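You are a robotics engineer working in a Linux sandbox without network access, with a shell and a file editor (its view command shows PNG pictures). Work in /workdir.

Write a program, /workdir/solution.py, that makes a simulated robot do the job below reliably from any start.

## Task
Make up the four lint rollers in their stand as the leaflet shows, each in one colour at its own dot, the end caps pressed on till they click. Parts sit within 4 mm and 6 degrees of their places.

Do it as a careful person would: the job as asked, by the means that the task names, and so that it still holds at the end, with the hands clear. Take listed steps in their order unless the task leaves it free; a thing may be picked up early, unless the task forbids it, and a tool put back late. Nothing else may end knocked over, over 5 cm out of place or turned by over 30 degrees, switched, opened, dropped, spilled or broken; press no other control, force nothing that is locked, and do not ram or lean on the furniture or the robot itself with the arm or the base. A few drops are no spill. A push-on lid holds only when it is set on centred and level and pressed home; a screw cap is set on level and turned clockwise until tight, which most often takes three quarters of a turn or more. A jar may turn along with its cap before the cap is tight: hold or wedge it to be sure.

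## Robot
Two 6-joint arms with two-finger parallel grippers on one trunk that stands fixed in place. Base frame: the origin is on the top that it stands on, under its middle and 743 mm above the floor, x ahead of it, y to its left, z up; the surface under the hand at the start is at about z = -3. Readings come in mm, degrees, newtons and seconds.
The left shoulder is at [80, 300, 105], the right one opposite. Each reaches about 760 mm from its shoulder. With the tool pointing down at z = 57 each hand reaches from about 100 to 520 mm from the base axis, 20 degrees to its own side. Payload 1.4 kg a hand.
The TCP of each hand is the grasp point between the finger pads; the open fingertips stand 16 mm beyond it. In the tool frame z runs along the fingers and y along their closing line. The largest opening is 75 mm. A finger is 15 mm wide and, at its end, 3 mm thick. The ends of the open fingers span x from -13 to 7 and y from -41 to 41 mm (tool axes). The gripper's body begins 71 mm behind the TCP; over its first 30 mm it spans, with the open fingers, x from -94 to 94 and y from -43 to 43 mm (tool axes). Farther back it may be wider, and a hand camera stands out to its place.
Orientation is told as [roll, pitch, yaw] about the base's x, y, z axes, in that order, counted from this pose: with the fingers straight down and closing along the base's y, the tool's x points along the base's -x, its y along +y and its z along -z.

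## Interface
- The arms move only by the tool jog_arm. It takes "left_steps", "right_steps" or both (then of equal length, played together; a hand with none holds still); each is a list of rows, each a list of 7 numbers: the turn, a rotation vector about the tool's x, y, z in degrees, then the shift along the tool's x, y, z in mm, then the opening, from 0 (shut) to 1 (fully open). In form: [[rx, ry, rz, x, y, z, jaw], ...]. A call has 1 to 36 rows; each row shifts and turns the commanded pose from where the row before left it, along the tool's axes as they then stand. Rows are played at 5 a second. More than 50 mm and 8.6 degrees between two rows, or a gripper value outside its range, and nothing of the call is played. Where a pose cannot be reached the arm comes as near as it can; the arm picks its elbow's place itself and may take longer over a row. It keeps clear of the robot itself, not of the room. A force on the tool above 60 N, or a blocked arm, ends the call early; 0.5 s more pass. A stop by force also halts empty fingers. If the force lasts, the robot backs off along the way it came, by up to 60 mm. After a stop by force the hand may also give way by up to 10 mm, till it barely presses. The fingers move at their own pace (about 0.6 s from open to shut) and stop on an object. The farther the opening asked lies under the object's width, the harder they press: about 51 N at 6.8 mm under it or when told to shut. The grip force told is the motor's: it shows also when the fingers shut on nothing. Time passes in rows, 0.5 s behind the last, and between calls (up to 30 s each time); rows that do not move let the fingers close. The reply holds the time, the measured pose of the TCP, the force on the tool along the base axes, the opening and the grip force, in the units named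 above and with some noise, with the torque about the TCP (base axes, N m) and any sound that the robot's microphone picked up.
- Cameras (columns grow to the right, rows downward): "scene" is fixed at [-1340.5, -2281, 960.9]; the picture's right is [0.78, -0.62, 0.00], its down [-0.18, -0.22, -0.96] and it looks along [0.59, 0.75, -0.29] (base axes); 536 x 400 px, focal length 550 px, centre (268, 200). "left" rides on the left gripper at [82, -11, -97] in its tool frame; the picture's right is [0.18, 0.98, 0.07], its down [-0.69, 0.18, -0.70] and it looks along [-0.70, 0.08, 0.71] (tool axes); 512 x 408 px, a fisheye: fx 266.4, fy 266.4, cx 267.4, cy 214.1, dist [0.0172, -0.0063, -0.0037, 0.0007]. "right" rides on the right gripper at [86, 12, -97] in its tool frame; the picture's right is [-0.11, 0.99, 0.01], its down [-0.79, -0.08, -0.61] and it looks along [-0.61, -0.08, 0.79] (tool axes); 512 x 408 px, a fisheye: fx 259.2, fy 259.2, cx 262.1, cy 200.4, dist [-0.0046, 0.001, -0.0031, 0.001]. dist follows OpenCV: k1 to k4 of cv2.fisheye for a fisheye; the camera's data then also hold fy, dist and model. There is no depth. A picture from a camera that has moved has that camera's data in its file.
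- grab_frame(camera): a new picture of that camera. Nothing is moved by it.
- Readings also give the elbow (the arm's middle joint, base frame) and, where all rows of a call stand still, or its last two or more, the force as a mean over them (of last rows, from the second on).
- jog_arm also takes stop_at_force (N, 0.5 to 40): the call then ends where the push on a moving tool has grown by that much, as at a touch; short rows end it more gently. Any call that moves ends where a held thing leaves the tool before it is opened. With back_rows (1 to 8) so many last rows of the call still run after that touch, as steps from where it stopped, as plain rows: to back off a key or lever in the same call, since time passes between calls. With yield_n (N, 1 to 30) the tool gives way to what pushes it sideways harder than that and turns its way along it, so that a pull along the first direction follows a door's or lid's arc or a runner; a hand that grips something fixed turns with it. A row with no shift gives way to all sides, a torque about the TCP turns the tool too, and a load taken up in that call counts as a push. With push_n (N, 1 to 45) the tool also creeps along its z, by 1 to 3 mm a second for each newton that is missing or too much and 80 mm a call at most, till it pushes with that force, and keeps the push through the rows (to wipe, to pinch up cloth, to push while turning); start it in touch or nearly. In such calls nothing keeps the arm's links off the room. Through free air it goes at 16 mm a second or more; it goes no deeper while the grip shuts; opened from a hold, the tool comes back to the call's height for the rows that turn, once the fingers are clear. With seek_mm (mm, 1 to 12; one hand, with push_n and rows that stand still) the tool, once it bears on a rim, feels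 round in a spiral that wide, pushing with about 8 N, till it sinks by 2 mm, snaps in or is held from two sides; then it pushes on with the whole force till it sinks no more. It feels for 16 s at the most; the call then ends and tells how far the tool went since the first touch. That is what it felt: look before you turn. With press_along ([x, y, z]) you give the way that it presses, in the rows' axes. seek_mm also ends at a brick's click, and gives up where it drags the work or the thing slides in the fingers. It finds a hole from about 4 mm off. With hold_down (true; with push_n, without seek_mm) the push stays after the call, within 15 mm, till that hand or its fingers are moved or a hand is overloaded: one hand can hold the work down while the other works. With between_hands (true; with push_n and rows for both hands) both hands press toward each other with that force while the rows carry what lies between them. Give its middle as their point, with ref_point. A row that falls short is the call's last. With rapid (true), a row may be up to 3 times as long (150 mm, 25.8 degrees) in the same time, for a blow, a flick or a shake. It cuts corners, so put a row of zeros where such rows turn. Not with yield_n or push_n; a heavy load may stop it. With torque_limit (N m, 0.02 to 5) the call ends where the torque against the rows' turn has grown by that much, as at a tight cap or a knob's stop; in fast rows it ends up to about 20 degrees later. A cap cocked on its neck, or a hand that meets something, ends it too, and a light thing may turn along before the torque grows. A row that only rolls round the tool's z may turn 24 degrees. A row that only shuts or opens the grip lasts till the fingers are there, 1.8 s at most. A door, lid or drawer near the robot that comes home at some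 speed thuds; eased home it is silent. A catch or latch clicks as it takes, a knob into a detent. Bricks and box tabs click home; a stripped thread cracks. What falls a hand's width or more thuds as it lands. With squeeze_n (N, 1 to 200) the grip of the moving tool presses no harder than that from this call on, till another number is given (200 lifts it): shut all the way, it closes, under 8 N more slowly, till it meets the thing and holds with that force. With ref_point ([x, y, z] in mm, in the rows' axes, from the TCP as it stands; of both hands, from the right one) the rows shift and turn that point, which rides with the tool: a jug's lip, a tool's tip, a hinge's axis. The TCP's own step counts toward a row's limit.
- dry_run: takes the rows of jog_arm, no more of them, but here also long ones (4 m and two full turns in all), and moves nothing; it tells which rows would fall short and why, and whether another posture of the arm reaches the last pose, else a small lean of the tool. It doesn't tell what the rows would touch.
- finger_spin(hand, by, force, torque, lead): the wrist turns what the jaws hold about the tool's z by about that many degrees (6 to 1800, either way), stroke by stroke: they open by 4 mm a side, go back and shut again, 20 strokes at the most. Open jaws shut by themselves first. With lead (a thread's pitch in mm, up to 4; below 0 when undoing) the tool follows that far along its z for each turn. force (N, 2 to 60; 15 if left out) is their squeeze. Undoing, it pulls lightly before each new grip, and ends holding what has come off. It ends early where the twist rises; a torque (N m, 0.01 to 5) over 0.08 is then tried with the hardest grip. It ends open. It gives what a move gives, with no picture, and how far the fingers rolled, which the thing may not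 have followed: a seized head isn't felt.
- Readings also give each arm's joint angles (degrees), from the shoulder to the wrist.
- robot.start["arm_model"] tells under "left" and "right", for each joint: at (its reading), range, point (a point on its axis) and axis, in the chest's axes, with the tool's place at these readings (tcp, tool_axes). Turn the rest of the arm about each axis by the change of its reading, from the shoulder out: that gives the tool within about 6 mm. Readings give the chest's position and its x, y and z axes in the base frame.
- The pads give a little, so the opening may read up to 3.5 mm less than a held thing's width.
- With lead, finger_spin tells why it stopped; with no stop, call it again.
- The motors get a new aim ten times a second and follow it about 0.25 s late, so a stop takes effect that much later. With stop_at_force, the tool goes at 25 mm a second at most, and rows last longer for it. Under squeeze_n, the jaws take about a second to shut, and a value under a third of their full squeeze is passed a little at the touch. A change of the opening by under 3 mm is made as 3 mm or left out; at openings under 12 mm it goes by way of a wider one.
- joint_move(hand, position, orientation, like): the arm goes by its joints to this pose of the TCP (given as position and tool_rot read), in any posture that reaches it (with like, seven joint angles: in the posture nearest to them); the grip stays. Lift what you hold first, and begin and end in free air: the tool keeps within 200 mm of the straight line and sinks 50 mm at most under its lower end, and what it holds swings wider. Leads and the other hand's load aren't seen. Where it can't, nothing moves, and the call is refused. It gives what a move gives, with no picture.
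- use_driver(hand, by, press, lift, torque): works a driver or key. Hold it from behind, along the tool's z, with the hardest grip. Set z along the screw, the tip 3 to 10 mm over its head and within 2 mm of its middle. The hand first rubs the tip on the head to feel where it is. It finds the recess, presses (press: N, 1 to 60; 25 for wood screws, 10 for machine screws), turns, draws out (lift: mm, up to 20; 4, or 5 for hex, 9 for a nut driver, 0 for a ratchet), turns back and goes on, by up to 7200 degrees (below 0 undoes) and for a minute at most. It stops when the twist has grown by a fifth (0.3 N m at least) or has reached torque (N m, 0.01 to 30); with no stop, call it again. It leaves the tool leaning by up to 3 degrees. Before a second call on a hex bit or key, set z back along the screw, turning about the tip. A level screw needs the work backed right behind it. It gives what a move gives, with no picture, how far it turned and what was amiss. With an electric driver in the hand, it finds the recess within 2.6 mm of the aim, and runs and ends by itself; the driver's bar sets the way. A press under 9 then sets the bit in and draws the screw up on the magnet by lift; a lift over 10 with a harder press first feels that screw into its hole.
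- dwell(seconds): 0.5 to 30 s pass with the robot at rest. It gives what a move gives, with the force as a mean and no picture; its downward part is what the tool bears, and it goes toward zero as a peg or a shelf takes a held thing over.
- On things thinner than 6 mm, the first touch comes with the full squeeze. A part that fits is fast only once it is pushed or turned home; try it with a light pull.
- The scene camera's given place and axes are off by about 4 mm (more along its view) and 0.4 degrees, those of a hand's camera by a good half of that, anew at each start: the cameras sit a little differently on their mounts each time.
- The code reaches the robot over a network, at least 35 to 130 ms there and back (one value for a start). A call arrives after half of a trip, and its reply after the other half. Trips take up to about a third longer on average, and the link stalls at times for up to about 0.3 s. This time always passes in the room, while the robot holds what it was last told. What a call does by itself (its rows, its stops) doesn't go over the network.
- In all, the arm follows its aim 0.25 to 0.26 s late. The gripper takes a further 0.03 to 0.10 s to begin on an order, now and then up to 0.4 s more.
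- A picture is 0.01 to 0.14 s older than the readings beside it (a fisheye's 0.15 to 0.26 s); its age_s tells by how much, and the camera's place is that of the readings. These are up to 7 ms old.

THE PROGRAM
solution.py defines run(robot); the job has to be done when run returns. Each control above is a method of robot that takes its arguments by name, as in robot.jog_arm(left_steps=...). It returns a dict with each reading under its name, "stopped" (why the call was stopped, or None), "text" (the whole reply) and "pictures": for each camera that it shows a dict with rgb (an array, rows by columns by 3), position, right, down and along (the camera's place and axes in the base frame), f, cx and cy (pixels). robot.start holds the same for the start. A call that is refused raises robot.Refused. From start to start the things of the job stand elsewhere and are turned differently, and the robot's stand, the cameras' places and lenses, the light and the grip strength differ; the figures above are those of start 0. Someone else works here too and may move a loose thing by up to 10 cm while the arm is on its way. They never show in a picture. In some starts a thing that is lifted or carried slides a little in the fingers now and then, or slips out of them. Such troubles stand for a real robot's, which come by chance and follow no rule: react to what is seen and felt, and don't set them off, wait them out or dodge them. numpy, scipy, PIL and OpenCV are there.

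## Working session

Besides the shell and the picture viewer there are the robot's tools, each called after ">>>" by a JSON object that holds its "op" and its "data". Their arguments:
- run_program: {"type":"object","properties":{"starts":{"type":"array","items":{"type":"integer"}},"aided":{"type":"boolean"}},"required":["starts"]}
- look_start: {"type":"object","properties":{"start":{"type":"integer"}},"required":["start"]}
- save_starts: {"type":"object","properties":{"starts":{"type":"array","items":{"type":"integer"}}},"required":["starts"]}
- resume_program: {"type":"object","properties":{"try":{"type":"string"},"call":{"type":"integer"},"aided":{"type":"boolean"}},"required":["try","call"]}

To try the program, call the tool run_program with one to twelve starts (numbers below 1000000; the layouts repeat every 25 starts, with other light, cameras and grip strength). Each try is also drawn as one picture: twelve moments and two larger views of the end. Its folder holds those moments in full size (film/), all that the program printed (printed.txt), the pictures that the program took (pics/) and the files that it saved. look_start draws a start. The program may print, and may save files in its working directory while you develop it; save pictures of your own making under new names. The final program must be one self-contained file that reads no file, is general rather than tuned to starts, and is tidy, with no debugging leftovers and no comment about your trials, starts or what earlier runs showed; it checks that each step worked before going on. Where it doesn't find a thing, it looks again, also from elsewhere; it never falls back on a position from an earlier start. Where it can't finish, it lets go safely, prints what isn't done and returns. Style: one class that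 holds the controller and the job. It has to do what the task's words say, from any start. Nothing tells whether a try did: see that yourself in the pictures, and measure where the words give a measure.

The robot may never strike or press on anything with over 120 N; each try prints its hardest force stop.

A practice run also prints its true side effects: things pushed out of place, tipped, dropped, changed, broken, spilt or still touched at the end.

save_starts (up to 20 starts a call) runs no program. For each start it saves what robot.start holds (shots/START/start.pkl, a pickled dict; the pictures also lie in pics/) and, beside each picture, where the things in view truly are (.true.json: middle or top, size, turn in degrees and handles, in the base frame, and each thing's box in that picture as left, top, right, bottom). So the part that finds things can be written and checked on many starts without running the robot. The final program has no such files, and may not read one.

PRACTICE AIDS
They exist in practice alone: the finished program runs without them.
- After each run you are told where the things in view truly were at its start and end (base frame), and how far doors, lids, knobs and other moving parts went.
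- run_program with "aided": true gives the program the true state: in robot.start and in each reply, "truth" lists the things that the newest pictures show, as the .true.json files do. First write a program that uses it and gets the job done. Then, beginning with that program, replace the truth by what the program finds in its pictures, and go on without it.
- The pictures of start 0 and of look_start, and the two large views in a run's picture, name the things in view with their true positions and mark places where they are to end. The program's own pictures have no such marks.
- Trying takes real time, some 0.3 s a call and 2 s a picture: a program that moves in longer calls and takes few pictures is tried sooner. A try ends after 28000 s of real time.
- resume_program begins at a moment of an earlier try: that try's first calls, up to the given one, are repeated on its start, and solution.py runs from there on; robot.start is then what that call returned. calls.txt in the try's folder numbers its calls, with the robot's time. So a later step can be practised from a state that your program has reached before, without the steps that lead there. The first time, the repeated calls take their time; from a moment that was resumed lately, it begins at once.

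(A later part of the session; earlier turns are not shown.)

```bash
cd /workdir; cat src/c_belief.py
```

```text
# ---------------------------------------------------------------------------------------------------- the job

# The filter holds both arms' errors, the bench's height, the kit's scale and then six values for each thing.
BENCH, SCALE = 2 * len(ARM_ERRORS), 2 * len(ARM_ERRORS) + 1

# How much a thing may shift and turn when it is brushed, by how it rests.
GIVE = {"standing": [2, 2, 0.02, 0.02, 0.02, 0.7], "lying": [2, 2, 0.7, 0.7, 0.7, 1.5],
        "held": [1.5, 0.3, 1.5, 0.5, 3, 0.5], "socketed": [0.5, 0.5, 0.05, 0.8, 0.8, 0],
        "threaded": [0.5, 0.5, 0.1, 0.5, 0.5, 0]}
LANDING = {"standing": [1.5, 1.5, 9, 0.02, 0.02, 0], "lying": [3, 3, 2, 1.5, 1.5, 2],
           "socketed": [0.8, 0.8, 2, 1.2, 1.2, 0], "threaded": [0.6, 0.6, 2, 0.5, 0.5, 0]}

# For each kind of part, in the leaflet's order: the height of its seat, how far above that it starts to engage, how
# much lower it is surely in, how much higher it arrives, how well it has to be lined up, how far it may slide down by
# itself, how far the fingers back off from it, how hard they hold it and what it weighs.
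ORDER = ("handle", "ring", "core", "refill", "cap")
DISCS, TUBES = ("ring", "cap"), ("core", "refill")
SEAT_HEIGHT = dict(zip(ORDER, (11.8, 91, 101.5, 101.3, 205.2)))
ENTRY = dict(zip(ORDER, (29.4, 120, 109.5, 99.9, 5.8)))
ENTERED = dict(zip(ORDER, (6.8, 4.5, 4.5, 4.5, 2.4)))
ARRIVAL = dict(zip(ORDER, (22, 22, 18, 28, 18)))
LINE_UP = dict(zip(ORDER, (1.2, 1.1, 1.1, 0.7, 0.9)))
SLIDES = dict(zip(ORDER, ([0, 10, 16], [10, 20, 30, 40, 50, 65, 80], [0, 20, 40, 60], [0, 20, 40, 60], [0])))
BACK_OFF = dict(zip(ORDER, (50, 50, 65, 65, 35)))
SQUEEZE = dict(zip(ORDER, (35, 30, 25, 18, 30)))
WEIGHT = dict(zip(ORDER, (0.3, 0.12, 0.3, 0.3, 0.12)))

# The forces with which a cap is pushed, one after the other, till it clicks.
PUSHES = np.arange(4, 53, 4.0)

# How much wider than a part the jaws open to take it and to leave it, how far from its column an arm can work, how
# high a part is lifted, how far a travelling arm likes to keep from things, and the width of the robot's workplace.
GRASP_ROOM, RELEASE_ROOM, ELBOW_ROOM, LIFT, BERTH, WORK_WIDTH = 22, 16, 132, 46, 32, 1240

# The merit above which a move is easy, and after how many setbacks or steps the job is given up.
EASY, SETBACKS, MOST_STEPS = 2.2, 16, 70

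# The first pictures: the arm's swing to its own side, the tool's reach and height, its tilt and its turn.
SURVEY = ((0, 310, 160, 0, 15), (33, 290, 160, 0, -20), (35, 185, 160, 0, 5), (-3, 175, 160, 0, 15),
          (-42, 175, 160, 0, 0), (-72, 200, 160, 0, -10), (-70, 300, 160, 0, -15), (-58, 370, 165, 5, 25),
          (-38, 280, 160, 0, -15), (-30, 270, 225, 22, 10), (-24, 380, 170, 8, 20))
SEARCH = [(x, y, 0) for y in (120, 280, -30, -190, 400, -380, -540) for x in (120, 280, 440, 590)
          if x < 500 or y > 0]

# Directions in the tool frame in which a hand camera sees past its own fingers.
GLANCES = unit(np.array([[-0.45, 0, 1], [-0.45, -0.45, 1], [-0.45, 0.45, 1], [-0.9, 0, 1]]))


class RollerJob:
    """Controls both arms, keeps track of the parts and makes up the rollers."""

    def __init__(self, robot):
        self.robot = robot
        self.reading = robot.start
        self.random = np.random.default_rng(0)
        self.arms = {}
        for index, hand in enumerate(SIDE):
            p, R = self.read_pose(hand)
            picture = robot.start["pictures"][hand]
            axes = Rotation.from_matrix(np.column_stack([picture[key] for key in ("right", "down", "along")]))
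            self.arms[hand] = Record(
                kind="arm", hand=hand, slot=index * len(ARM_ERRORS), errors=ARM_ERRORS.copy(), held=None,
                mount=(R.T @ (picture["position"] - p), R.T @ axes.as_matrix()), q=joint_angles(AS_READ[hand], p, R),
                opening=FULL_OPENING, jaw=FULL_OPENING, aim=None, command=None, slack=np.zeros(6), watched=None,
                palettes=[], failures=[], lag=LAG.copy(), lag_covariance=LAG_SPREAD[:, None] ** 2 * np.eye(4),
                adrift=False, anchored_lag=None)
        self.bench, self.scale, self.clicked, self.attempt = -3.0, 1.0, False, None
        self.covariance = np.diag(np.r_[ARM_SPREAD, ARM_SPREAD, 6, 0.06] ** 2)
        self.things, self.boxes, self.trays, self.stand = [], [], [], None
        self.bare, self.foreign = (np.full(BENCH_GRID.shape[:2], share, np.float32) for share in (UNSEEN, 0))

    # ------------------------------------------------------------------------------------------ what is believed

    def read_pose(self, hand):
        R = Rotation.from_euler("xyz", self.reading[hand + "_tool_rot"], degrees=True).as_matrix()
        return np.array(self.reading[hand + "_position"]), R @ TOOL_DOWN

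    def take_reading(self, reading):
        """Adopt a reply's readings. What was known of an arm's errors in its last posture fades as it moves."""
        self.reading = reading
        for arm in self.arms.values():
            q = joint_angles(AS_READ[arm.hand], *self.read_pose(arm.hand))
            moved = np.where(np.abs(q - arm.q).max() > 0.15, q - arm.q, 0)
            kept, span = np.exp(-length(moved) / 10), slice(arm.slot + PLAY.start, arm.slot + STRAY.stop)
            arm.errors[PLAY.start:STRAY.stop] *= kept
            self.covariance[span] *= kept
            self.covariance[:, span] *= kept
            self.doubt(arm, np.sqrt(1 - kept ** 2))
            arm.slack = np.clip(arm.slack + moved / 0.13, -1, 1)
            arm.q, arm.opening = q, reading[arm.hand + "_opening"]

    def doubt(self, arm, times):
        """Become less sure of the errors that an arm has in its present posture."""
        span = slice(arm.slot + PLAY.start, arm.slot + STRAY.stop)
        self.covariance[span, span] += np.diag(ARM_SPREAD[PLAY.start:STRAY.stop] * times) ** 2

    @staticmethod
    def error_weights(arm, q):
        """How much each of an arm's joint errors counts in a posture."""
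        torques = gravity_torques(arm_chain(arm, q))
        backlash = np.clip(torques * [0, 0, 0, 16, 16, 16] - arm.slack, -1, 1)
        return np.array([np.ones(6), torques, backlash, np.ones(6)])

    def joint_errors(self, arm, q):
        return np.sum(self.error_weights(arm, q) * arm.errors[:PLAY.stop].reshape(4, 6), 0)

    def pose(self, body):
        """The believed pose of an arm's tool or of a thing; None stands for the base."""
        if body is None:
            return np.zeros(3), np.eye(3)
        if body.kind == "arm":
            chain = arm_chain(body, self.posture(body))
            return chain.p, chain.R
        p, R = self.pose(body.parent)
        return p + R @ body.p, R @ body.R

    @staticmethod
    def camera_mount(arm):
        error = arm.errors[MOUNT]
        return arm.mount[0] + error[:3], rotation(error[3:]) @ arm.mount[1]

    def place_view(self, view):
        """Give a picture the believed pose of its camera."""
        (p, R), mount = self.pose(view.arm), self.camera_mount(view.arm)
        view.p, view.R = p + R @ mount[0], R @ mount[1]

    def sensitivity(self, body, point):
        """How a point on an arm's tool or on a thing shifts and turns with each value of the filter."""
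        if body is None:
            return np.zeros((6, len(self.covariance)))
        if body.kind == "arm":
            M = self.sensitivity(None, point)
            jacobian = arm_jacobian(arm_chain(body, self.posture(body)), point)
            M[:, body.slot:body.slot + PLAY.stop] = np.tile(jacobian, 4) * self.error_weights(body, body.q).ravel()
            M[:3, body.slot + STRAY.start:body.slot + STRAY.stop] = np.eye(3)
            M[:, body.slot + BASE.start:body.slot + BASE.stop] = twist_map(SHOULDER[body.hand], np.eye(3), point)
            return M
        M = self.sensitivity(body.parent, point)
        M[:, body.slot:body.slot + 6] = twist_map(self.pose(body)[0], self.pose(body.parent)[1], point)
        return M

    def seen_sensitivity(self, view, thing):
        """The same for a thing as a camera sees it, with the kit's scale as a seventh row."""
        point, mount = self.pose(thing)[0], view.arm.slot + MOUNT.start
        M = self.sensitivity(thing, point) - self.sensitivity(view.arm, point)
        M[:, mount:mount + 6] -= twist_map(view.p, self.pose(view.arm)[1], point)
        return np.vstack([M, np.eye(len(self.covariance))[SCALE]])

    def forget(self, slot, spread):
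        span = slice(slot, slot + len(spread))
        self.covariance[span] = self.covariance[:, span] = 0
        self.covariance[span, span] = np.diag(np.square(spread))

    @staticmethod
    def give(thing):
        """The ways, as columns, in which a thing may shift and turn by itself; a held one turns about the TCP."""
        return twist_map(thing.p * (thing.rest != "held"), np.eye(3), thing.p) * GIVE[thing.rest]

    def loosen(self, thing, times=1.0):
        span = slice(thing.slot, thing.slot + 6)
        self.covariance[span, span] += self.give(thing) @ self.give(thing).T * times ** 2

    def surprise(self, H, miss, noise):
        return miss @ np.linalg.solve(H @ self.covariance @ H.T + noise, miss)

    def correct(self, H, miss, noise):
        """One step of the Kalman filter."""
        gain = np.linalg.solve(H @ self.covariance @ H.T + noise, H @ self.covariance).T
        step = gain @ miss
        self.covariance -= gain @ H @ self.covariance
        self.covariance = (self.covariance + self.covariance.T) / 2
        self.bench += step[BENCH]
        self.scale += step[SCALE]
        for arm in self.arms.values():
            arm.errors += step[arm.slot:arm.slot + len(ARM_ERRORS)]
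        for thing in self.things:
            thing.p = thing.p + step[thing.slot:thing.slot + 3]
            thing.R = rotation(step[thing.slot + 3:thing.slot + 6]) @ thing.R

    def put(self, thing, rest, parent, p, R, spread):
        """Believe that a thing rests this way on a parent, at about this pose in the base frame."""
        origin, axes = self.pose(parent)
        thing.rest, thing.parent, thing.p, thing.R, thing.missed = rest, parent, axes.T @ (p - origin), axes.T @ R, 0
        thing.seat, thing.home = None, False
        self.forget(thing.slot, spread)
        if rest == "standing":
            H = np.zeros((1, len(self.covariance)))
            H[0, thing.slot + 2], H[0, BENCH] = 1, -1
            self.correct(H, np.array([self.bench - thing.p[2]]), np.array([[0.01]]))

    def add_thing(self, kind, colour):
        thing = Record(kind=kind, colour=colour, slot=len(self.covariance), rest=None, parent=None, p=np.zeros(3),
                       R=np.eye(3), seat=None, home=False, pressings=0, missed=0, last_place=None)
        self.covariance = np.pad(self.covariance, (0, 6))
        self.things.append(thing)
        return thing

    def located(self):
        """The things whose place is known; the rollers' parts are lost along with their stand."""
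        return [thing for thing in self.things if thing.rest and (self.stand.rest or not thing.seat)]

    # ------------------------------------------------------------------------------------------ seeing

    def visible(self, view, thing, points):
        """Which points of a thing neither the robot nor another thing hides in a picture."""
        clear = sample(view.lit, pixels_of(view, points), cv2.INTER_NEAREST) > 0
        for arm in self.arms.values():
            p, R = self.pose(arm)
            for corners in gripper_pieces(arm.opening):
                clear &= ~hidden_by_piece(corners, (view.p - p) @ R, (points - p) @ R, 0 if thing is arm.held else 2)
            balls = HAND_BALLS[:0] if arm is view.arm else gripper_balls(0, arm.mount[0])[:-2 * len(FINGER_BALLS)]
            centres, radii = arm_balls(arm, self.posture(arm)[None], balls)
            clear &= ~hidden_by_balls(centres[0], radii, view.p, points)
        for centre, R, half in self.boxes:
            eye, local = (view.p - centre) @ R + X * half, (points - centre) @ R + X * half
            crossing = eye + (local - eye) * eye[0] / (eye[0] - local[:, :1])
            clear &= (local[:, 0] * eye[0] > 0) | (np.abs(crossing) > half).any(1)
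        for other in self.located():
            if other is not thing:
                p, R = self.pose(other)
                eye, local = (view.p - p) @ R / self.scale, (points - p) @ R / self.scale
                for profile, place, _ in solids_of(other):
                    half = profile.max(0) * [1, 0.5]
                    near = clear & hidden_by_balls((place + Z * half[1])[None], length(half) + 9, eye, local)
                    if near.any():
                        clear[near] = ~hidden_by_solid(profile, eye - place, local[near] - place)
        return clear

    def expected_edges(self, view, thing, change=np.zeros(7)):
        """The visible outline of a thing whose pose and scale are changed a little, and how it moves with them."""
        p, R = self.pose(thing)
        p, R, scale = p + change[:3], rotation(change[3:6]) @ R, self.scale + change[6]
        eye, rows = (view.p - p) @ R / scale, []
        for profile, place, tint in solids_of(thing):
            spacing = max(1.6, length(eye - place - Z * profile[:, 1].mean()) * 3 / view.lens["f"])
            points, tangents, outward, creases = outline(profile, eye - place, spacing, tint == "grey")
            across = unit(np.cross(tangents, points + place - eye))
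            across *= np.sign(np.sum(across * outward, 1))[:, None]
            open_view = ~hidden_by_solid(profile, eye - place, points + 0.15 * across)
            rows.append(np.column_stack([(points + place) @ R.T * scale + p, tangents @ R.T, across @ R.T, creases,
                                         np.full(len(points), TINTS.index(tint))])[open_view])
        rows = np.vstack(rows)
        whole = len(rows)
        rows = rows[self.visible(view, thing, rows[:, :3])]
        points = rows[:, :3]
        pixels = pixels_of(view, points)
        rates = np.stack([(pixels_of(view, points + 0.01 * axis) - pixels) / 0.01 for axis in (X, Y, Z)], -1)
        normals = unit(np.einsum("nij,nj->ni", rates, rows[:, 3:6]))[:, ::-1] * [1, -1]
        normals *= np.sign(np.einsum("ni,nij,nj->n", normals, rates, rows[:, 6:9]))[:, None]
        pull = np.einsum("ni,nij->nj", normals, rates)
        jacobian = np.column_stack([pull, np.cross(points - p, pull) * DEGREE, np.sum(pull * (points - p), 1) / scale])
        return Record(points=points, pixels=pixels, normals=normals, jacobian=jacobian, creases=rows[:, 9] > 0,
                      tints=rows[:, 10].astype(int), share=len(rows) / max(whole, 1))

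    def fit_outline(self, view, thing, slack):
        """Lay a thing's outline onto a picture. Gives how much of it is found and what that measures; else None."""
        H = self.seen_sensitivity(view, thing)
        give = H[:, thing.slot:thing.slot + 6] @ self.give(thing) * slack
        values, vectors = np.linalg.eigh(H @ self.covariance @ H.T + give @ give.T)
        root = 1.5 * vectors * np.sqrt(np.maximum(values, 0))
< truncated lines 261-309 >
... thing)).mean() > 0.5
                return None if fit.share < 0.6 or len(fit.found) < 30 or painted else False
            self.loosen(thing, slack)
        self.correct(H, miss, noise * max(1, self.surprise(H, miss, noise) / 12) ** 2)
        return True

    def picture(self, arm):
        view = develop(self.robot.grab_frame(camera=arm.hand)["pictures"][arm.hand], self.camera_mount(arm),
                       arm.opening, arm.palettes)
        view.arm, view.reading, view.slack = arm, self.reading, arm.slack
        self.place_view(view)
        return view

    def study(self, view):
        """Track all things in a picture, those that are best known first, and note what was seen of each.

        Where several are off their places, it may be the camera that is. What is off even so has shifted by itself.
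        """
        things = sorted(self.located(), key=lambda thing: np.trace(self.covariance[thing.slot:, thing.slot:][:3, :3]))
        view.seen = {thing.slot: self.track(view, thing, 0.3) for thing in things}
        if sum(view.seen[thing.slot] is False and not thing.missed for thing in things) >= 2:
            self.doubt(view.arm, 7)
            if self.stand.rest:
                self.loosen(self.stand)
            things.sort(key=lambda thing: not view.seen[thing.slot])
            view.seen = {thing.slot: self.track(view, thing, 0.3) for thing in things}
        for thing in self.located():
            seen = view.seen[thing.slot] = view.seen[thing.slot] or self.track(view, thing, 3)
            thing.missed = 0 if seen else thing.missed + (seen is False)
        for thing in self.located()[::-1]:
            carried = [view.seen[other.slot] for other in self.located() if other.parent is thing]
            if True in carried:
                view.seen[thing.slot], thing.missed = True, 0
            elif False in carried and view.seen[thing.slot] is None:
                thing.missed += 1
        self.place_view(view)
        return view

    def look(self, arm):
        return self.study(self.picture(arm))

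    def revisit(self, views):
        """Yield earlier pictures, each with the arms believed to stand as they then did."""
        now, slacks = self.reading, [arm.slack for arm in self.arms.values()]
        for view in views:
            self.take_reading(view.reading)
            view.arm.slack = view.slack
            self.place_view(view)
            yield view
        self.take_reading(now)
        for arm, slack in zip(self.arms.values(), slacks):
            arm.slack = slack

    # ------------------------------------------------------------------------------------------ finding the parts

    def rough_calibration(self, views):
        """Find the arms' joint offsets and the bench's height from the coloured discs that several pictures show."""
        blobs = [blob for view in views for blob in round_blobs(view)]
        arms = list(self.arms.values())
        for tolerance in (40, 15):
            groups = [best for best, *_ in gather_blobs(blobs, self.bench, tolerance).values() if len(best.blobs) > 1]
            if len(groups) < 3:
                return
            heights = np.array([group.place[2] - self.bench for group in groups])
            sights = {arm.hand: [] for arm in arms}
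            for view in self.revisit(views):
                q = view.arm.q + self.joint_errors(view.arm, view.arm.q) - view.arm.errors[OFFSET]
                sights[view.arm.hand] += [[i, *q, *view.arm.mount[1] @ pixel_rays(view.lens, blob.centre)]
                                          for i, group in enumerate(groups) for blob in group.blobs
                                          if blob.view is view]

            def misses(x):
                places = np.column_stack([x[19:].reshape(-1, 2), heights + x[18]])
                out = [[(x[18] + 3) / 6]]
                for arm, errors in zip(arms, x[:18].reshape(2, 9)):
                    rows = np.array(sights[arm.hand]).reshape(-1, 10)
                    chain = arm_chain(arm, rows[:, 1:7] + errors[:6])
                    lines = np.einsum("ni,nij->nj", places[rows[:, 0].astype(int)] - chain.p, chain.R)
                    out += [(unit(lines - arm.mount[0] - errors[6:]) - rows[:, 7:]).ravel() / 0.006,
                            errors / np.r_[ARM_SPREAD[OFFSET], ARM_SPREAD[MOUNT][:3]]]
                return np.concatenate(out)

            start = np.r_[np.zeros(18), self.bench, np.ravel([group.place[:2] for group in groups])]
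            x = least_squares(misses, start, loss="soft_l1", f_scale=1.5, x_scale="jac", max_nfev=60).x
            self.bench = x[18]
            for arm, errors in zip(arms, x[:18].reshape(2, 9)):
                arm.errors[OFFSET], arm.errors[MOUNT][:3] = errors[:6], errors[6:]
                if len(sights[arm.hand]) > 10:
                    self.forget(arm.slot, np.minimum(ARM_SPREAD[OFFSET], 0.5))
            list(self.revisit(views))
        self.forget(BENCH, [2.0])

    def find_stand(self, views, groups):
        """Place the stand by its row of four dots; the sockets are on the side where its plate is wider."""
        dots = row_of_dots(groups)
        if dots is None:
            return
        middle = dots.mean(0)
        along = unit(np.linalg.svd(dots - middle)[2][0] * [1, 1, 0])
        shares, _ = tint_shares(views, middle[2])
        plate = [on_map(shares["bench"], dots + side * 40 * np.cross(Z, along)) for side in (1, -1)]
        along *= 1 if plate[0].sum() > plate[1].sum() else -1
        if self.stand.order is None:
            self.scale = np.ptp(dots @ along) / (3 * SOCKET_PITCH)
            self.forget(SCALE, [0.01])
        self.stand.order = [COLOURS[i] for i in np.argsort(dots @ along)]
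        R = np.column_stack([along, np.cross(Z, along), Z])
        foot = middle * [1, 1, 0] + Z * self.bench - R[:, 1] * DOT_ROW * self.scale
        self.put(self.stand, "standing", None, foot, R, [3, 3, 9, 0.02, 0.02, 1])

    def evidence(self, thing, rest, p, R, views):
        """Suppose a missing thing at a place, and tell by how much more than is needed its outline shows there."""
        tilt = 5 if thing.kind in DISCS else 1.7
        spread = [3, 3, 9, 0.02, 0.02, 0] if rest == "standing" else [4, 4, 2, tilt, tilt, tilt]
        self.put(thing, rest, None, p, R, spread)
        sightings = []
        for view in self.revisit(nearest(views, p)):
            fit = self.fit_outline(view, thing, 0)
            if fit and fit.share > 0.5:
                sightings.append((fit.support, lightness(view, fit.edge)))
        thing.rest = None
        if not sightings or (thing.kind != "handle" and on_map(self.foreign, p[None])[0] > 0.35):
            return -1
        support, light = np.median(sightings, 0)
        needed = 0.55 if thing.kind == "handle" else 0.85 if thing.colour == "grey" and len(sightings) == 1 else 0.65
        return support - needed - 0.3 * np.clip({"core": light - 1.3, "refill": 1.3 - light}.get(thing.kind, 0), 0, 1)

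    def confirm(self, thing, rest, p, R, views):
        """Try a place for a missing thing, and keep it only if the pictures bear it out."""
        thing.rest = rest if self.evidence(thing, rest, p, R, views) >= 0 else None
        return bool(thing.rest)

    def vacant(self, place):
        """Whether a place lies in the robot's part of the bench and is taken by nothing that is known."""
        point = place[None] * [1, 1, 0] + Z * (self.bench + 5)
        shapes = [entry for arm in self.arms.values() for entry in self.surroundings(arm).shapes]
        return abs(place[1]) < WORK_WIDTH / 2 and all(distance(point, *shape)[0] > 8 for distance, shape, _ in shapes
                                                      if not any(shape is tray for tray in self.trays))

    def missing(self, *kinds):
        return [thing for thing in self.things if not thing.rest and (thing.kind in kinds or not kinds)]

    def find_handles(self, views):
        """Look for handles at the height at which they lie on their tray, and then on the bench."""
        for height in self.bench + np.array([25, 12]) * self.scale:
            shares = self.missing("handle") and tint_shares(views, height)[0]
            for thing in self.missing("handle"):
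                line = lying_handle(shares[thing.colour], self.scale)
                if line:
                    self.confirm(thing, "lying", line[0] + Z * height, align(Z, line[1]), views)

    def find_upright_tubes(self, views):
        """Look for cores and refills that stand, and take the clearest first."""
        claims = [(kind, foot) for kind, foot in upright_tubes(views, self.bench, self.scale)[:80]
                  if self.missing(kind) and on_map(self.bare, foot[None])[0] > 0.25 and self.vacant(foot)]
        claims = claims[:8 + 3 * len(self.missing(*TUBES))]
        merits = [self.evidence(self.missing(kind)[0], "standing", foot, np.eye(3), views) for kind, foot in claims]
        for merit, (kind, foot) in sorted(zip(merits, claims), key=lambda pair: -pair[0]):
            if merit >= 0 and self.missing(kind) and self.vacant(foot):
                self.confirm(self.missing(kind)[0], "standing", foot, np.eye(3), views)

    def find_fallen_tube(self, thing, views):
        """Look for a core or refill that lies where the bench was bare."""
        patches = lying_tubes(self.unexplained(views), thing.kind, self.bench, self.scale)[:40]
        poses = [(foot, align(Z, axis)) for foot, axis in patches
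                 if on_map(self.bare, foot[None] + 50 * axis)[0] > 0.5 and self.vacant(foot + 50 * axis)]
        for pose in poses[:3]:
            if self.confirm(thing, "lying", *self.home_in(thing, pose, views), views):
                return

    def unexplained(self, views):
        """The pictures without the things that are known."""
        known = [hull for thing in self.located() for hull in self.hulls(thing)]
        return [without(view, known, self.boxes) for view in self.revisit(views)]

    def home_in(self, thing, pose, views):
        """Of the poses near a guess that single pictures suggest for a lying part, the one that fits them all best."""
        def fits(pose, spread):
            self.put(thing, "lying", None, *pose, spread)
            return list(filter(None, [self.fit_outline(view, thing, 0) for view in self.revisit(views)]))

        views = nearest(views, pose[0])[:5]
        for _ in range(2):
            poses = []
            for fit in fits(pose, [8, 8, 4, 5, 5, 7]):
                H, miss, noise = fit.measurement
                step = (self.covariance @ H.T @ np.linalg.solve(H @ self.covariance @ H.T + noise, miss))[thing.slot:]
                if fit.support > 0.55 and fit.share > 0.3:
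                    poses.append((pose[0] + step[:3], rotation(step[3:6]) @ pose[1]))
            if not poses:
                break
            pose = max(poses + [pose], key=lambda pose: sum(fit.support * fit.share for fit in fits(pose, np.ones(6))))
        return pose

    def find_discs(self, views, groups):
        """Give rings and caps the places of their blobs. As they can look alike, the best attested go first."""
        claims = [(thing, group) for thing in self.missing(*DISCS)
                  for group in groups.get((thing.kind, thing.colour), [])]
        for thing, group in sorted(claims, key=lambda claim: -len(claim[1].blobs)):
            foot = group.place * [1, 1, 0] + Z * self.bench
            if thing.rest or any(length(self.pose(other)[0] - foot) < 22 for other in self.located()):
                continue
            top = self.top_side(thing, group.place, Z, nearest(views, foot))
            if top[2] != (1 if thing.kind == "ring" else -1):
                self.confirm(thing, "standing", foot, np.eye(3), views)

    def top_side(self, disc, middle, axis, views):
        """The direction along a disc's axis that leads away from the face with the hole; zero if none is seen."""
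        votes = 0
        for view in self.revisit(views):
            facing = unit(view.p - middle) @ axis
            face = (middle + np.sign(facing) * axis * HEIGHT[disc.kind] / 2
                    + DISC_MIDDLE @ align(Z, axis).T[:2] * RADIUS[disc.kind])
            hole = shows_hole(view, pixels_of(view, face))
            if abs(facing) > (0.2 if hole else 0.38) and self.visible(view, disc, face[::5, ::5].reshape(-1, 3)).all():
                votes += facing ** 3 * (-2 if hole else 1)
        return axis * np.sign(votes)

    def find_tumbled(self, thing, views):
        """Look for a coloured part that may lean, lie on something, stand on its rim or be upside down."""
        known = [hull for other in self.located() for hull in self.hulls(other)]
        for cell in peaks(cv2.GaussianBlur(tint_shares(views, self.bench + 15)[0][thing.colour], (0, 0), 5), 0.4)[:8]:
            start = BENCH_GRID[cell] + Z * (self.bench + 15)
            showing = [view for view in self.revisit(nearest(views, start))
                       if self.visible(view, thing, start[None])[0]]
            if len(showing) < 3 or any(cylinder_distance(start, *hull) < 0 for hull in known):
                continue
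            middle, axis = tumbled_pose(showing, thing, start, self.bench, self.scale, self.random)
            if thing.kind == "cap" and self.top_side(thing, middle, axis, showing) @ axis < 0:
                axis = -axis
            foot = middle - axis * HEIGHT[thing.kind] / 2 * self.scale
            apart = all(cylinder_distance(middle, *hull) > 0 for hull in known)
            if apart and self.confirm(thing, "lying", foot, align(Z, axis), showing):
                return

    def find_missing(self, views):
        """Search pictures for all things whose place isn't known; gives those that are found."""
        sought = self.missing()
        groups = gather_blobs([blob for view in self.revisit(views) for blob in round_blobs(view)], self.bench, 12)
        if not self.stand.rest:
            self.find_stand(views, groups)
        self.find_handles(views)
        if self.missing(*TUBES):
            self.find_upright_tubes(views)
        for thing in self.missing(*TUBES) if self.stand.rest else []:
            self.find_fallen_tube(thing, views)
        self.find_discs(views, groups)
        for thing in self.missing("handle", *DISCS):
            self.find_tumbled(thing, views)
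        return [thing for thing in sought if thing.rest]

    def locate_missing(self, views):
        """Find what is missing in some pictures, and measure it in each."""
        found = self.find_missing(views)
        for view in self.revisit(views):
            for thing in found:
                self.track(view, thing, 0)

    def list_parts(self):
        self.stand = self.add_thing("stand", "black")
        self.stand.order, self.stand.slid = None, False
        for kind in ORDER:
            for colour in COLOURS:
                self.add_thing(kind, "grey" if kind in TUBES else colour)
```

```bash
cd /workdir; sed -n 255,315p src/c_belief.py
```

```text
    def fit_outline(self, view, thing, slack):
        """Lay a thing's outline onto a picture. Gives how much of it is found and what that measures; else None."""
        H = self.seen_sensitivity(view, thing)
        give = H[:, thing.slot:thing.slot + 6] @ self.give(thing) * slack
        values, vectors = np.linalg.eigh(H @ self.covariance @ H.T + give @ give.T)
        root = 1.5 * vectors * np.sqrt(np.maximum(values, 0))
        change = np.zeros(7)
        for attempt in range(4):
            edge = self.expected_edges(view, thing, root @ change)
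            if len(edge.pixels) < 14:
                return None
            jacobian = edge.jacobian @ root
            reach = 3 if attempt else int(np.clip(2 * np.percentile(length(jacobian), 90), 3, 30))
            offsets, merit = edge_candidates(view, edge, reach)
            offsets += (jacobian @ change)[:, None]
            starts = change + np.vstack([np.zeros(7), self.random.normal(0, 0.7, (2 * reach - 6, 7))])
            before = change
            change, offsets, weights = match_edges(jacobian, offsets, merit, starts,
                                                   np.geomspace(max(reach / 3.5, 1.3), 0.6, 7))
            if np.abs(jacobian @ (change - before)).max() < 1.5:
                break
        found = weights > 0.17
        precision = weights * found / 0.3 ** 2 * min(1, 50 / max(found.sum(), 1))
        girth, heights = length(edge.jacobian[:, :3]), edge.points @ self.pose(thing)[1][:, 2]
        flaws = [0.2 * ~edge.creases, 0.15 * edge.normals, 0.03 * girth, 0.002 * girth * (heights - heights.mean())]
        A = np.column_stack([edge.jacobian, offsets, *flaws])
        normal = A.T * precision @ A + np.diag([0] * 8 + [1] * 5)
        normal -= normal[:, 8:] @ np.linalg.solve(normal[8:, 8:], normal[8:])
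        values, vectors = np.linalg.eigh(normal[:7, :7])
        values, vectors = values[values > 1e-4], vectors[:, values > 1e-4]
        rows = (vectors * np.sqrt(values)).T
        floor = rows * [0.1, 0.1, 0.1, 0.05, 0.05, 0.05, 0.002]
        support = min(found.mean(), 2 * np.mean(found & own_paint(view, edge, offsets - jacobian @ before)))
        return Record(support=support, count=found.sum(), share=edge.share, edge=edge, found=found,
                      measurement=(rows @ H, vectors.T @ normal[:7, 7] / np.sqrt(values),
                                   np.eye(len(rows)) + floor @ floor.T))

    def track(self, view, thing, slack):
        """Refine the belief by a thing's outline. True if it is seen, False if it is missing, None if out of view.

        The slack tells how far the thing may have shifted; with much of it, a clear outline is believed anywhere.
        """
        self.place_view(view)
        p, R = self.pose(thing)
        ends = np.array([p + R @ (place + Z * height) * self.scale for profile, place, _ in solids_of(thing)
                         for height in np.linspace(0, profile[:, 1].max(), 4)])
        in_view = sample(view.lit, pixels_of(view, ends)).any() and length(ends - view.p).min() < 520
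        fit = in_view and self.fit_outline(view, thing, slack)
        if not fit or (fit.share < 0.25 and (len(fit.found) < 24 or fit.support < 0.62 or slack > 1)):
            return None
        H, miss, noise = fit.measurement
        if fit.support < 0.45 or fit.count < 12 or self.surprise(H, miss, noise) > 30:
            afar = thing.rest == "held" and thing is not view.arm.held
            if afar or slack < 1 or fit.support < 0.62 or fit.share < 0.45 or fit.count < 23:
                painted = thing.colour in COLOURS and own_paint(view, self.expected_edges(view, thing)).mean() > 0.5
                return None if fit.share < 0.6 or len(fit.found) < 30 or painted else False
            self.loosen(thing, slack)
        self.correct(H, miss, noise * max(1, self.surprise(H, miss, noise) / 12) ** 2)
        return True

    def picture(self, arm):
```

```bash
cd /workdir; cat src/d_motion.py
```

```text
    # ------------------------------------------------------------------------------------------ keeping clear

    def hulls(self, thing):
        """Cylinders (start, end, radius) that cover a thing."""
        p, R = self.pose(thing)
        if thing.kind == "stand":
            pieces = [(socket_place(i), socket_place(i) + Z * HEIGHT["socket"], RADIUS["socket"]) for i in range(4)]
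        elif thing.kind == "handle":
            pieces = [(0 * Z, Z * GRIP_LENGTH, RADIUS["handle"]), (Z * GRIP_LENGTH, Z * HEIGHT["handle"], ROD_RADIUS)]
        else:
            pieces = [(0 * Z, Z * HEIGHT[thing.kind], RADIUS[thing.kind])]
        return [(p + R @ start * self.scale, p + R @ end * self.scale, radius * self.scale)
                for start, end, radius in pieces]

    def middle(self, thing):
        return np.mean([hull[:2] for hull in self.hulls(thing)], (0, 1))

    def tool_balls(self, arm):
        """Balls that cover an arm's gripper and what it holds, in the tool frame."""
        p, R = self.pose(arm)
        balls = []
        for start, end, radius in self.hulls(arm.held) if arm.held else []:
            rim = turn(2, np.linspace(0, 360, int(radius / 2.5), endpoint=False)) @ X @ self.pose(arm.held)[1].T
            for middle in np.linspace(start, end, 2 + int(length(end - start) / 18)):
                balls += [[*(middle + spoke * (radius - 3) - p) @ R, 4] for spoke in rim]
        return np.vstack([*balls, gripper_balls(max(arm.opening, arm.jaw), arm.mount[0])])

    def surroundings(self, arm, near=(), other_postures=None):
        """What an arm has to keep clear of. At work its fingers may come up to the things that are named as near."""
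        other = self.arms[OTHER[arm.hand]]
        postures = self.posture(other)[None] if other_postures is None else np.reshape(other_postures, (-1, 6))
        centres, radii = arm_balls(other, postures, self.tool_balls(other))
        shapes = [(cylinder_distance, piece, False) for piece in MAST]
        shapes += [(box_distance, box, False) for box in self.boxes] + [(box_distance, box, True) for box in self.trays]
        shapes += [(box_distance, (foot, np.eye(3), FOOT_HALF), True) for foot in FOOT.values()]
        shapes.append((cylinder_distance, (FOOT[other.hand], SHOULDER[other.hand] + Z * 50, 65), False))
        for thing in self.things:
            if thing.rest not in (None, "held"):
                shapes += [(cylinder_distance, hull, thing.slot in near) for hull in self.hulls(thing)]
        if self.stand.rest:
            shapes.append((box_distance, (*self.pose(self.stand), STAND_HALF * [1, 1, 2] * self.scale), False))
        return Record(shapes=shapes, centres=centres.reshape(-1, 3), radii=np.tile(radii, len(postures)) + 8)

    def clearance(self, arm, q, tool_balls, around, at_work=False):
        """The least distance, for each posture, between an arm and its surroundings, itself included."""
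        centres, radii = arm_balls(arm, q, tool_balls)
        base, _, _, hand = LINK_ENDS
        own = body_gap(arm.hand, centres, radii)
        if (own < 40).any():
            as_read = arm_balls(AS_READ[arm.hand], q[own < 40] - self.joint_errors(arm, q[own.argmin()]), tool_balls)
            own[own < 40] = np.minimum(own[own < 40] + 4, body_gap(arm.hand, *as_read))
        wrist = np.sum((centres[:, hand - 1] - SHOULDER[arm.hand]) * turn(2, q[:, 0])[..., 0], 1) - 50
        centres, radii = centres[:, base:], radii[base:]
        fingers = at_work * 999.0 * (np.arange(len(radii)) >= len(radii) - 2 * len(FINGER_BALLS))
        gaps = (centres[..., 2] - radii - self.bench) * (1 if at_work else 0.4) + radii + fingers
        if len(around.radii):
            gaps = np.minimum(gaps, ball_gaps(centres, around.centres[None], around.radii))
        middles = centres.mean(0)
        spread = length(centres - middles).max(0) + radii + 40
        for distance, shape, near in around.shapes:
            close = distance(middles, *shape) < spread
            if close.any():
                gaps[:, close] = np.minimum(gaps[:, close], distance(centres[:, close], *shape) + near * fingers[close])
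        return np.min([(gaps - radii).min(1), own, wrist], 0)

    def link_up(self, arm, ends, gaps_along):
        """Any postures that lead from one end to the other through free air, found by two random trees; else None."""
        def grow(tree, target):
            branch = min(tree, key=lambda branch: length((branch[-1] - target) * JOINT_REACH))
            line, spare = gaps_along(branch[-1], target, 20 if count < 120 else 10)
            blocked = np.flatnonzero(spare[0] < 0)
            tree.append(branch + [line[int(blocked[0] * 0.7)] if len(blocked) else target])
            return not len(blocked)

        trees, count = ([[ends[0]]], [[ends[1]]]), 0
        if grow(trees[0], ends[1]):
            return list(ends)
        for count in range(450):
            spread = self.random.uniform(20, 200 + count) / JOINT_REACH
            target = self.random.normal(ends[0] + (ends[1] - ends[0]) * self.random.beta(0.5, 0.5), spread)
            grow(trees[count % 2], np.clip(target, *joint_limits(arm)))
            if grow(trees[1 - count % 2], trees[count % 2][-1][-1]):
                return trees[0][-1] + trees[1][-1][-2::-1]
        return None

    def route(self, arm, goal):
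        """Postures that lead an arm to the goal by a short way that gives all things a wide berth; else None."""
        balls, around = self.tool_balls(arm), self.surroundings(arm)
        ends = np.array([self.posture(arm), goal])
        tight = self.clearance(arm, ends, balls, around) - 2

        def gaps_along(a, b, margin):
            """Postures on a leg, and by how much their clearance exceeds what is needed and what is wished for."""
            line = np.linspace(a, b, 2 + int(length((b - a) * JOINT_REACH) / 10))
            ways = length((line[:, None] - ends) * JOINT_REACH)
            levels = [np.minimum(most, (tight + rise * ways).min(1)) for most, rise in ((margin, 0.15), (BERTH, 0.25))]
            return line, self.clearance(arm, line, balls, around) - np.array(levels)

        def cost(a, b):
            needed, wished = gaps_along(a, b, 10)[1]
            return 15 + np.sum(1 - np.minimum(wished / 4, 0) ** 3 + 1e4 * (needed < 0))

        path = self.link_up(arm, ends, gaps_along)
        costs = [cost(*leg) for leg in pairwise(path or [])]
        for count in range(160):
            if sum(costs) < length((goal - ends[0]) * JOINT_REACH) / 10 + 25 + count:
                break
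            i, j = np.sort(self.random.choice(len(path), 2, replace=False))
            k, spread = self.random.integers(i, j), self.random.uniform(0, 60) / JOINT_REACH
            via = self.random.normal(path[k] + (path[k + 1] - path[k]) * self.random.beta(0.5, 0.5), spread)
            detour = [path[i], np.clip(via, *joint_limits(arm)), path[j]][::2 if j > i + 1 and count % 4 == 0 else 1]
            new = [cost(*leg) for leg in pairwise(detour)]
            if sum(new) < sum(costs[i:j]):
                path[i:j + 1], costs[i:j] = detour, new
        return path

    # ------------------------------------------------------------------------------------------ moving

    def posture(self, arm):
        """The joint angles that an arm is believed to have truly."""
        return arm.q + self.joint_errors(arm, arm.q)

    def anchor(self, arm):
        """Command an arm to where it is, so that its commanded pose is known.

        Where that is refused, the arm is adrift till it can be done, and what it learns of its lag holds only so long.
        """
        arm.aim, arm.command = self.read_pose(arm.hand), arm.q
        if not arm.adrift:
            arm.anchored_lag = arm.lag.copy()
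        try:
            self.take_reading(self.robot.joint_move(hand=arm.hand, position=self.reading[arm.hand + "_position"],
                                                    orientation=self.reading[arm.hand + "_tool_rot"]))
            arm.lag, arm.adrift = arm.anchored_lag, False
        except self.robot.Refused:
            arm.lag_covariance[:, 3, 3] += 0.5
            arm.adrift = True

    def play(self, arm, commands, **options):
        """Send joint commands to an arm, as rows of steps of its tool that are rounded as the robot rounds them."""
        waiting, rows = list(np.clip(commands, *JOINT_STOPS)), []
        while waiting:
            (p, R), chain = arm.aim, arm_chain(AS_READ[arm.hand], waiting[0])
            swing, shift = rotation_vector(R.T @ chain.R).round(2), ((chain.p - p) @ R).round(1)
            if length(swing) > 8.4 or length(shift) > 48:
                waiting.insert(0, (arm.command + waiting[0]) / 2)
            else:
                rows.append(np.r_[swing, shift, arm.jaw / FULL_OPENING].tolist())
                arm.aim, arm.command = (p + R @ shift, R @ rotation(swing)), waiting.pop(0)
        for first in range(0, len(rows), 36):
            self.take_reading(self.robot.jog_arm(**{arm.hand + "_steps": rows[first:first + 36]}, **options))
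            self.clicked |= any(sound in self.reading["text"] for sound in ("click", "snap"))
            if self.reading["stopped"]:
                reason = self.reading["stopped"]
                self.anchor(arm)
                self.anchor(self.arms[OTHER[arm.hand]])
                raise RuntimeError(reason)
        if arm.held and arm.opening < arm.width - 6:
            raise RuntimeError(f"the {arm.held.colour} {arm.held.kind} has slipped out of the fingers")
        if "out of reach" in self.reading["text"]:
            self.anchor(arm)

    def drive(self, arm, path, free=True):
        """Follow true postures, with the commands ahead by the joints' lag, which is learnt in free air."""
        start, at, way, commands = arm.q, arm.q, np.zeros(6), []
        for posture in path:
            goal = posture - self.joint_errors(arm, posture)
            turned = (np.abs(goal - at) > 0.08) & (np.sign(goal - at) != way)
            start, way = np.where(turned, at, start), np.where(turned, np.sign(goal - at), way)
            at = np.where(way * (goal - at) > 0, goal, at)
            chain = arm_chain(arm, at)
            torques = gravity_torques(chain)
            causes = np.column_stack([way, way * np.abs(torques), torques, np.ones(6)])
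            payload = WEIGHT[arm.held.kind] if arm.held else 0
            commands.append(at + np.sum(arm.lag * causes, 1) + deflection(chain, chain.p, Z * payload))
        self.play(arm, commands + commands[-1:])
        if free:
            spread, miss = np.einsum("jab,jb->ja", arm.lag_covariance, causes), at - arm.q
            miss -= (miss[2] - np.clip(miss[2], -1, 1)) * STRETCHING * (at[2] < -15)
            telling = (np.abs(at - start) > 0.4) & (np.abs(miss) < 1.2) & (arm.command == commands[-1])
            gain = spread * (telling / (np.sum(spread * causes, 1) + 0.2 ** 2))[:, None]
            arm.lag += gain * miss[:, None]
            arm.lag_covariance += (0.04 * LAG_SPREAD[:, None]) ** 2 * np.eye(4) - gain[:, :, None] * spread[:, None]

    def withdraw(self, arm):
        """Raise an arm clear of the work, on its own side."""
        swing = 15 * SIDE[arm.hand]
        p = SHOULDER[arm.hand] + turn(2, swing) @ [270, 0, 215]
        self.travel(arm, joint_angles(arm, p, tool_axes(swing, 42)), precedence=False)

    def travel(self, arm, goal, precedence=True):
        """Take an arm to a posture through free air; if it has precedence, the other arm makes way where it must."""
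        if joint_room(arm, goal) < -6:
            raise RuntimeError(f"a pose is out of the {arm.hand} arm's reach")
        path = self.route(arm, goal)
        if path is None and precedence:
            self.withdraw(self.arms[OTHER[arm.hand]])
            path = self.route(arm, goal)
        if path is None:
            raise RuntimeError(f"the {arm.hand} arm finds no free way")
        arm.watched = None
        for a, b in pairwise(path):
            chain = arm_chain(arm, np.linspace(a, b, 9))
            swing = length(rotation_vector(chain.R[1:] @ chain.R[:-1].transpose(0, 2, 1)))
            rows = 8 * max(length(np.diff(chain.p, axis=0)).max() / 42, swing.max() / 8, np.abs(b - a).max() / 80)
            self.drive(arm, a + (b - a) * eased(rows)[:, None])
            p, R = self.pose(arm)
            if length(p - chain.p[-1]) > 18 or length(rotation_vector(R @ chain.R[-1].T)) > 4.5:
                self.anchor(arm)
                self.drive(arm, self.posture(arm) + (a - self.posture(arm)) * eased(rows)[:, None], free=False)
                self.stand.missed = 2
                raise RuntimeError(f"the {arm.hand} arm was held up on its way")
            if arm.adrift:
                self.anchor(arm)

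    def glide(self, arm, p, R, step=10.0, free=True):
        """Move the tool to a pose along a straight line."""
        here, axes = self.pose(arm)
        swing = rotation_vector(R @ axes.T)
        shares = eased(max(length(p - here), 3 * length(swing)) / step)[:, None]
        path = joint_angles(arm, here + (p - here) * shares, rotation(swing * shares) @ axes)
        if joint_room(arm, path).min() < -6:
            raise RuntimeError(f"a pose is out of the {arm.hand} arm's reach")
        self.drive(arm, path, free)

    def settle(self, arm, p, R, tolerance, point=np.zeros(3)):
        """Bring the tool to a pose in free air and nudge it till a point of it is within the tolerance; else False."""
        for count in range(7):
            self.glide(arm, p, R)
            here, axes = self.pose(arm)
            miss = length((here - p + (axes - R) @ point) * [1, 1, 0.7])
            if miss < tolerance * (1 + count / 6):
                break
        return miss < tolerance + 3

    def set_jaws(self, arm, opening, squeeze=200):
        arm.jaw = min(opening, FULL_OPENING)
        self.play(arm, [arm.command] * 2, squeeze_n=squeeze)

    # ------------------------------------------------------------------------------------------ looking around

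    def viewpoint(self, arm, target, distance, elevation, across, other_postures=None, depth=0):
        """Put a camera where it sees a point, and this deep below it, well and from the side of a direction."""
        headings, tilts, ranges, glances = (grid.ravel() for grid in np.meshgrid(
            np.arange(-180, 180, 15) + self.random.uniform(0, 15), np.arange(0, 70, 10),
            distance * np.array([0.8, 1.0, 1.3, 1.7, 2.2]), range(len(GLANCES))))
        R = tool_axes(headings, tilts)
        sight = np.einsum("nij,nj->ni", R, GLANCES[glances])
        eyes = target - sight * ranges[:, None]
        q = joint_angles(arm, eyes - R @ arm.mount[0], R)
        cost = (np.abs(np.log(ranges / distance)) + np.abs(np.degrees(np.arcsin(-sight[:, 2])) - elevation) / 50
                + np.array([0, 0.14, 0.14, 0.5])[glances] + length((q - arm.q) * JOINT_REACH) / 1500
                + 1.5 * (sight @ unit(across)) ** 2)
        able = (joint_room(arm, q) > 4) & (np.minimum(eyes, eyes - R @ arm.mount[0])[:, 2] > self.bench + 150)
        order = np.flatnonzero(able)[np.argsort(cost[able])][:400]
        around = self.surroundings(arm, other_postures=other_postures)
        berth = 24 if self.stand.rest and not self.stand.missed else 38
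        for first in range(0, len(order), 40):
            batch = order[first:first + 40]
            good = self.clearance(arm, q[batch], gripper_balls(FULL_OPENING, arm.mount[0]), around) > berth
            lines = np.linspace(eyes[batch], target - 45 * sight[batch], 16, axis=1)
            good &= ball_gaps(lines, around.centres[None], around.radii).min(1) > -4
            lines -= np.linspace(0 * Z, depth * Z, 16)
            for shape_distance, shape, _ in around.shapes:
                good &= shape_distance(lines, *shape).min(1) > 0
            if good.any():
                arm.jaw = FULL_OPENING
                self.travel(arm, q[batch[good][0]])
                arm.watched = target
                return True
        return False

    def still_picture(self, arm):
        self.play(arm, [arm.command])
        return self.picture(arm)

    def survey(self):
        """Picture the bench from above what may stand on it, and find the parts, the tray and the leaflets."""
        self.list_parts()
        unknown = [(np.array([500, 0, 0]), np.eye(3), np.array([370, 900, 105])),
                   (np.array([500, 0, -50]), turn(1, 31), np.array([80, 900, 420]))]
        self.boxes, views = unknown, []
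        for arm in self.arms.values():
            self.anchor(arm)
            self.drive(arm, self.posture(arm) - eased(1)[:, None] * [0, 3, 3, 0, 0, 0])
        for arm in self.arms.values():
            arm.jaw = 0
            for swing, reach, height, tilt, twist in SURVEY:
                swing *= SIDE[arm.hand]
                p = SHOULDER[arm.hand] * [1, 1, 0] + turn(2, swing) @ [reach, 0, height]
                self.travel(arm, joint_angles(arm, p, tool_axes(swing + twist * SIDE[arm.hand], tilt)))
                views.append(self.still_picture(arm))
                arm.palettes.append(views[-1].palette)
        self.map_bench(views)
        return views

    def map_bench(self, views):
        """Find the parts, the bare bench, the leaflets, the handles' tray and the trays of other work."""
        self.boxes = []
        self.rough_calibration(views)
        self.locate_missing(views)
        if self.missing(*TUBES):
            for thing in self.located():
                thing.rest = None if thing.kind in TUBES else thing.rest
            self.locate_missing(views)
        views = self.unexplained(views)
        shares, seen = tint_shares(views, self.bench)
        self.bare = cv2.blur(np.where(seen > 0, shares["bench"], np.float32(UNSEEN)), (35, 35))
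        self.foreign = cv2.blur(shares["wood"], (41, 41))
        self.boxes = leaflet_boxes(views, self.bench)
        for thing in self.located():
            if thing.kind == "handle" and thing.p[2] > self.bench + 18:
                middle = thing.p + thing.R[:, 2] * HEIGHT["handle"] / 2 * self.scale - Z * 24
                self.trays.append((middle, align(X, unit(thing.R[:, 2] * [1, 1, 0])), np.array([130, 45, 18])))
                tray = box_distance(BENCH_GRID, *self.trays[-1]) < 15
                self.bare[tray], self.foreign[tray] = UNSEEN, 0

    def look_at(self, place, earlier=None):
        """A studied picture of a place, from another side than an earlier picture; None if no camera gets a view."""
        def remoteness(arm):
            return abs(length(place - SHOULDER[arm.hand]) - 330) + (150 if earlier and arm is earlier.arm else 0)

        across = place - earlier.p if earlier else self.random.normal(size=3) * [1, 1, 0]
        for arm in sorted(self.arms.values(), key=remoteness):
            if self.viewpoint(arm, place, 250, self.random.uniform(45, 75), across):
                return self.study(self.still_picture(arm))
        return None

    def follow_up(self, views):
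        """Look for what is missing in the last pictures, and from two more sides at each thing that shows there."""
        count, leads = 5 if self.stand.rest else 30, []
        for thing in self.find_missing(views[-count:]):
            leads.append(self.middle(thing))
            thing.rest = None
        for place in leads:
            for _ in range(2):
                views += filter(None, [self.look_at(place, views[-1])])
            self.locate_missing(views[-count:])

    def lose(self, thing):
        """Note that a thing is no longer where it was; the rollers' parts keep their places on a lost stand."""
        thing.last_place = self.middle(thing) * [1, 1, 0]
        thing.rest = thing.seat = None

    def recheck(self, thing):
        """Look again for a thing that was missed. The stand and what it carries count as lost only if plainly gone."""
        fixed, view = bool(thing.seat) or thing is self.stand, None
        thing.missed = 1 if fixed else 3
        for _ in range(4 if fixed else 1):
            view = self.look_at(self.middle(thing) + Z * 60 * (thing is self.stand), view)
            if not thing.missed:
                return
            if thing is self.stand and thing.missed == 2:
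                self.loosen(thing, 6)
        if thing.missed >= 3:
            self.lose(thing)
        thing.missed = 0

    def search(self, earlier):
        """Find the things that have gone missing: where they were, round about there, and all over the bench."""
        for thing in self.located():
            if thing.missed >= 2 and (self.stand.rest or not thing.seat):
                self.recheck(thing)
        places = [thing.last_place + turn(2, 137.5 * k) @ X * 60 * np.sqrt(k)
                  for k in range(7) for thing in self.missing() if thing.last_place is not None]
        views = list(earlier)
        for place in places + [np.array(spot, float) for spot in 2 * SEARCH]:
            if not self.missing():
                return
            views += filter(None, [self.look_at(place)])
            self.follow_up(views)
        if self.missing():
            raise RuntimeError("not found: " + ", ".join(f"{thing.colour} {thing.kind}" for thing in self.missing()))
```

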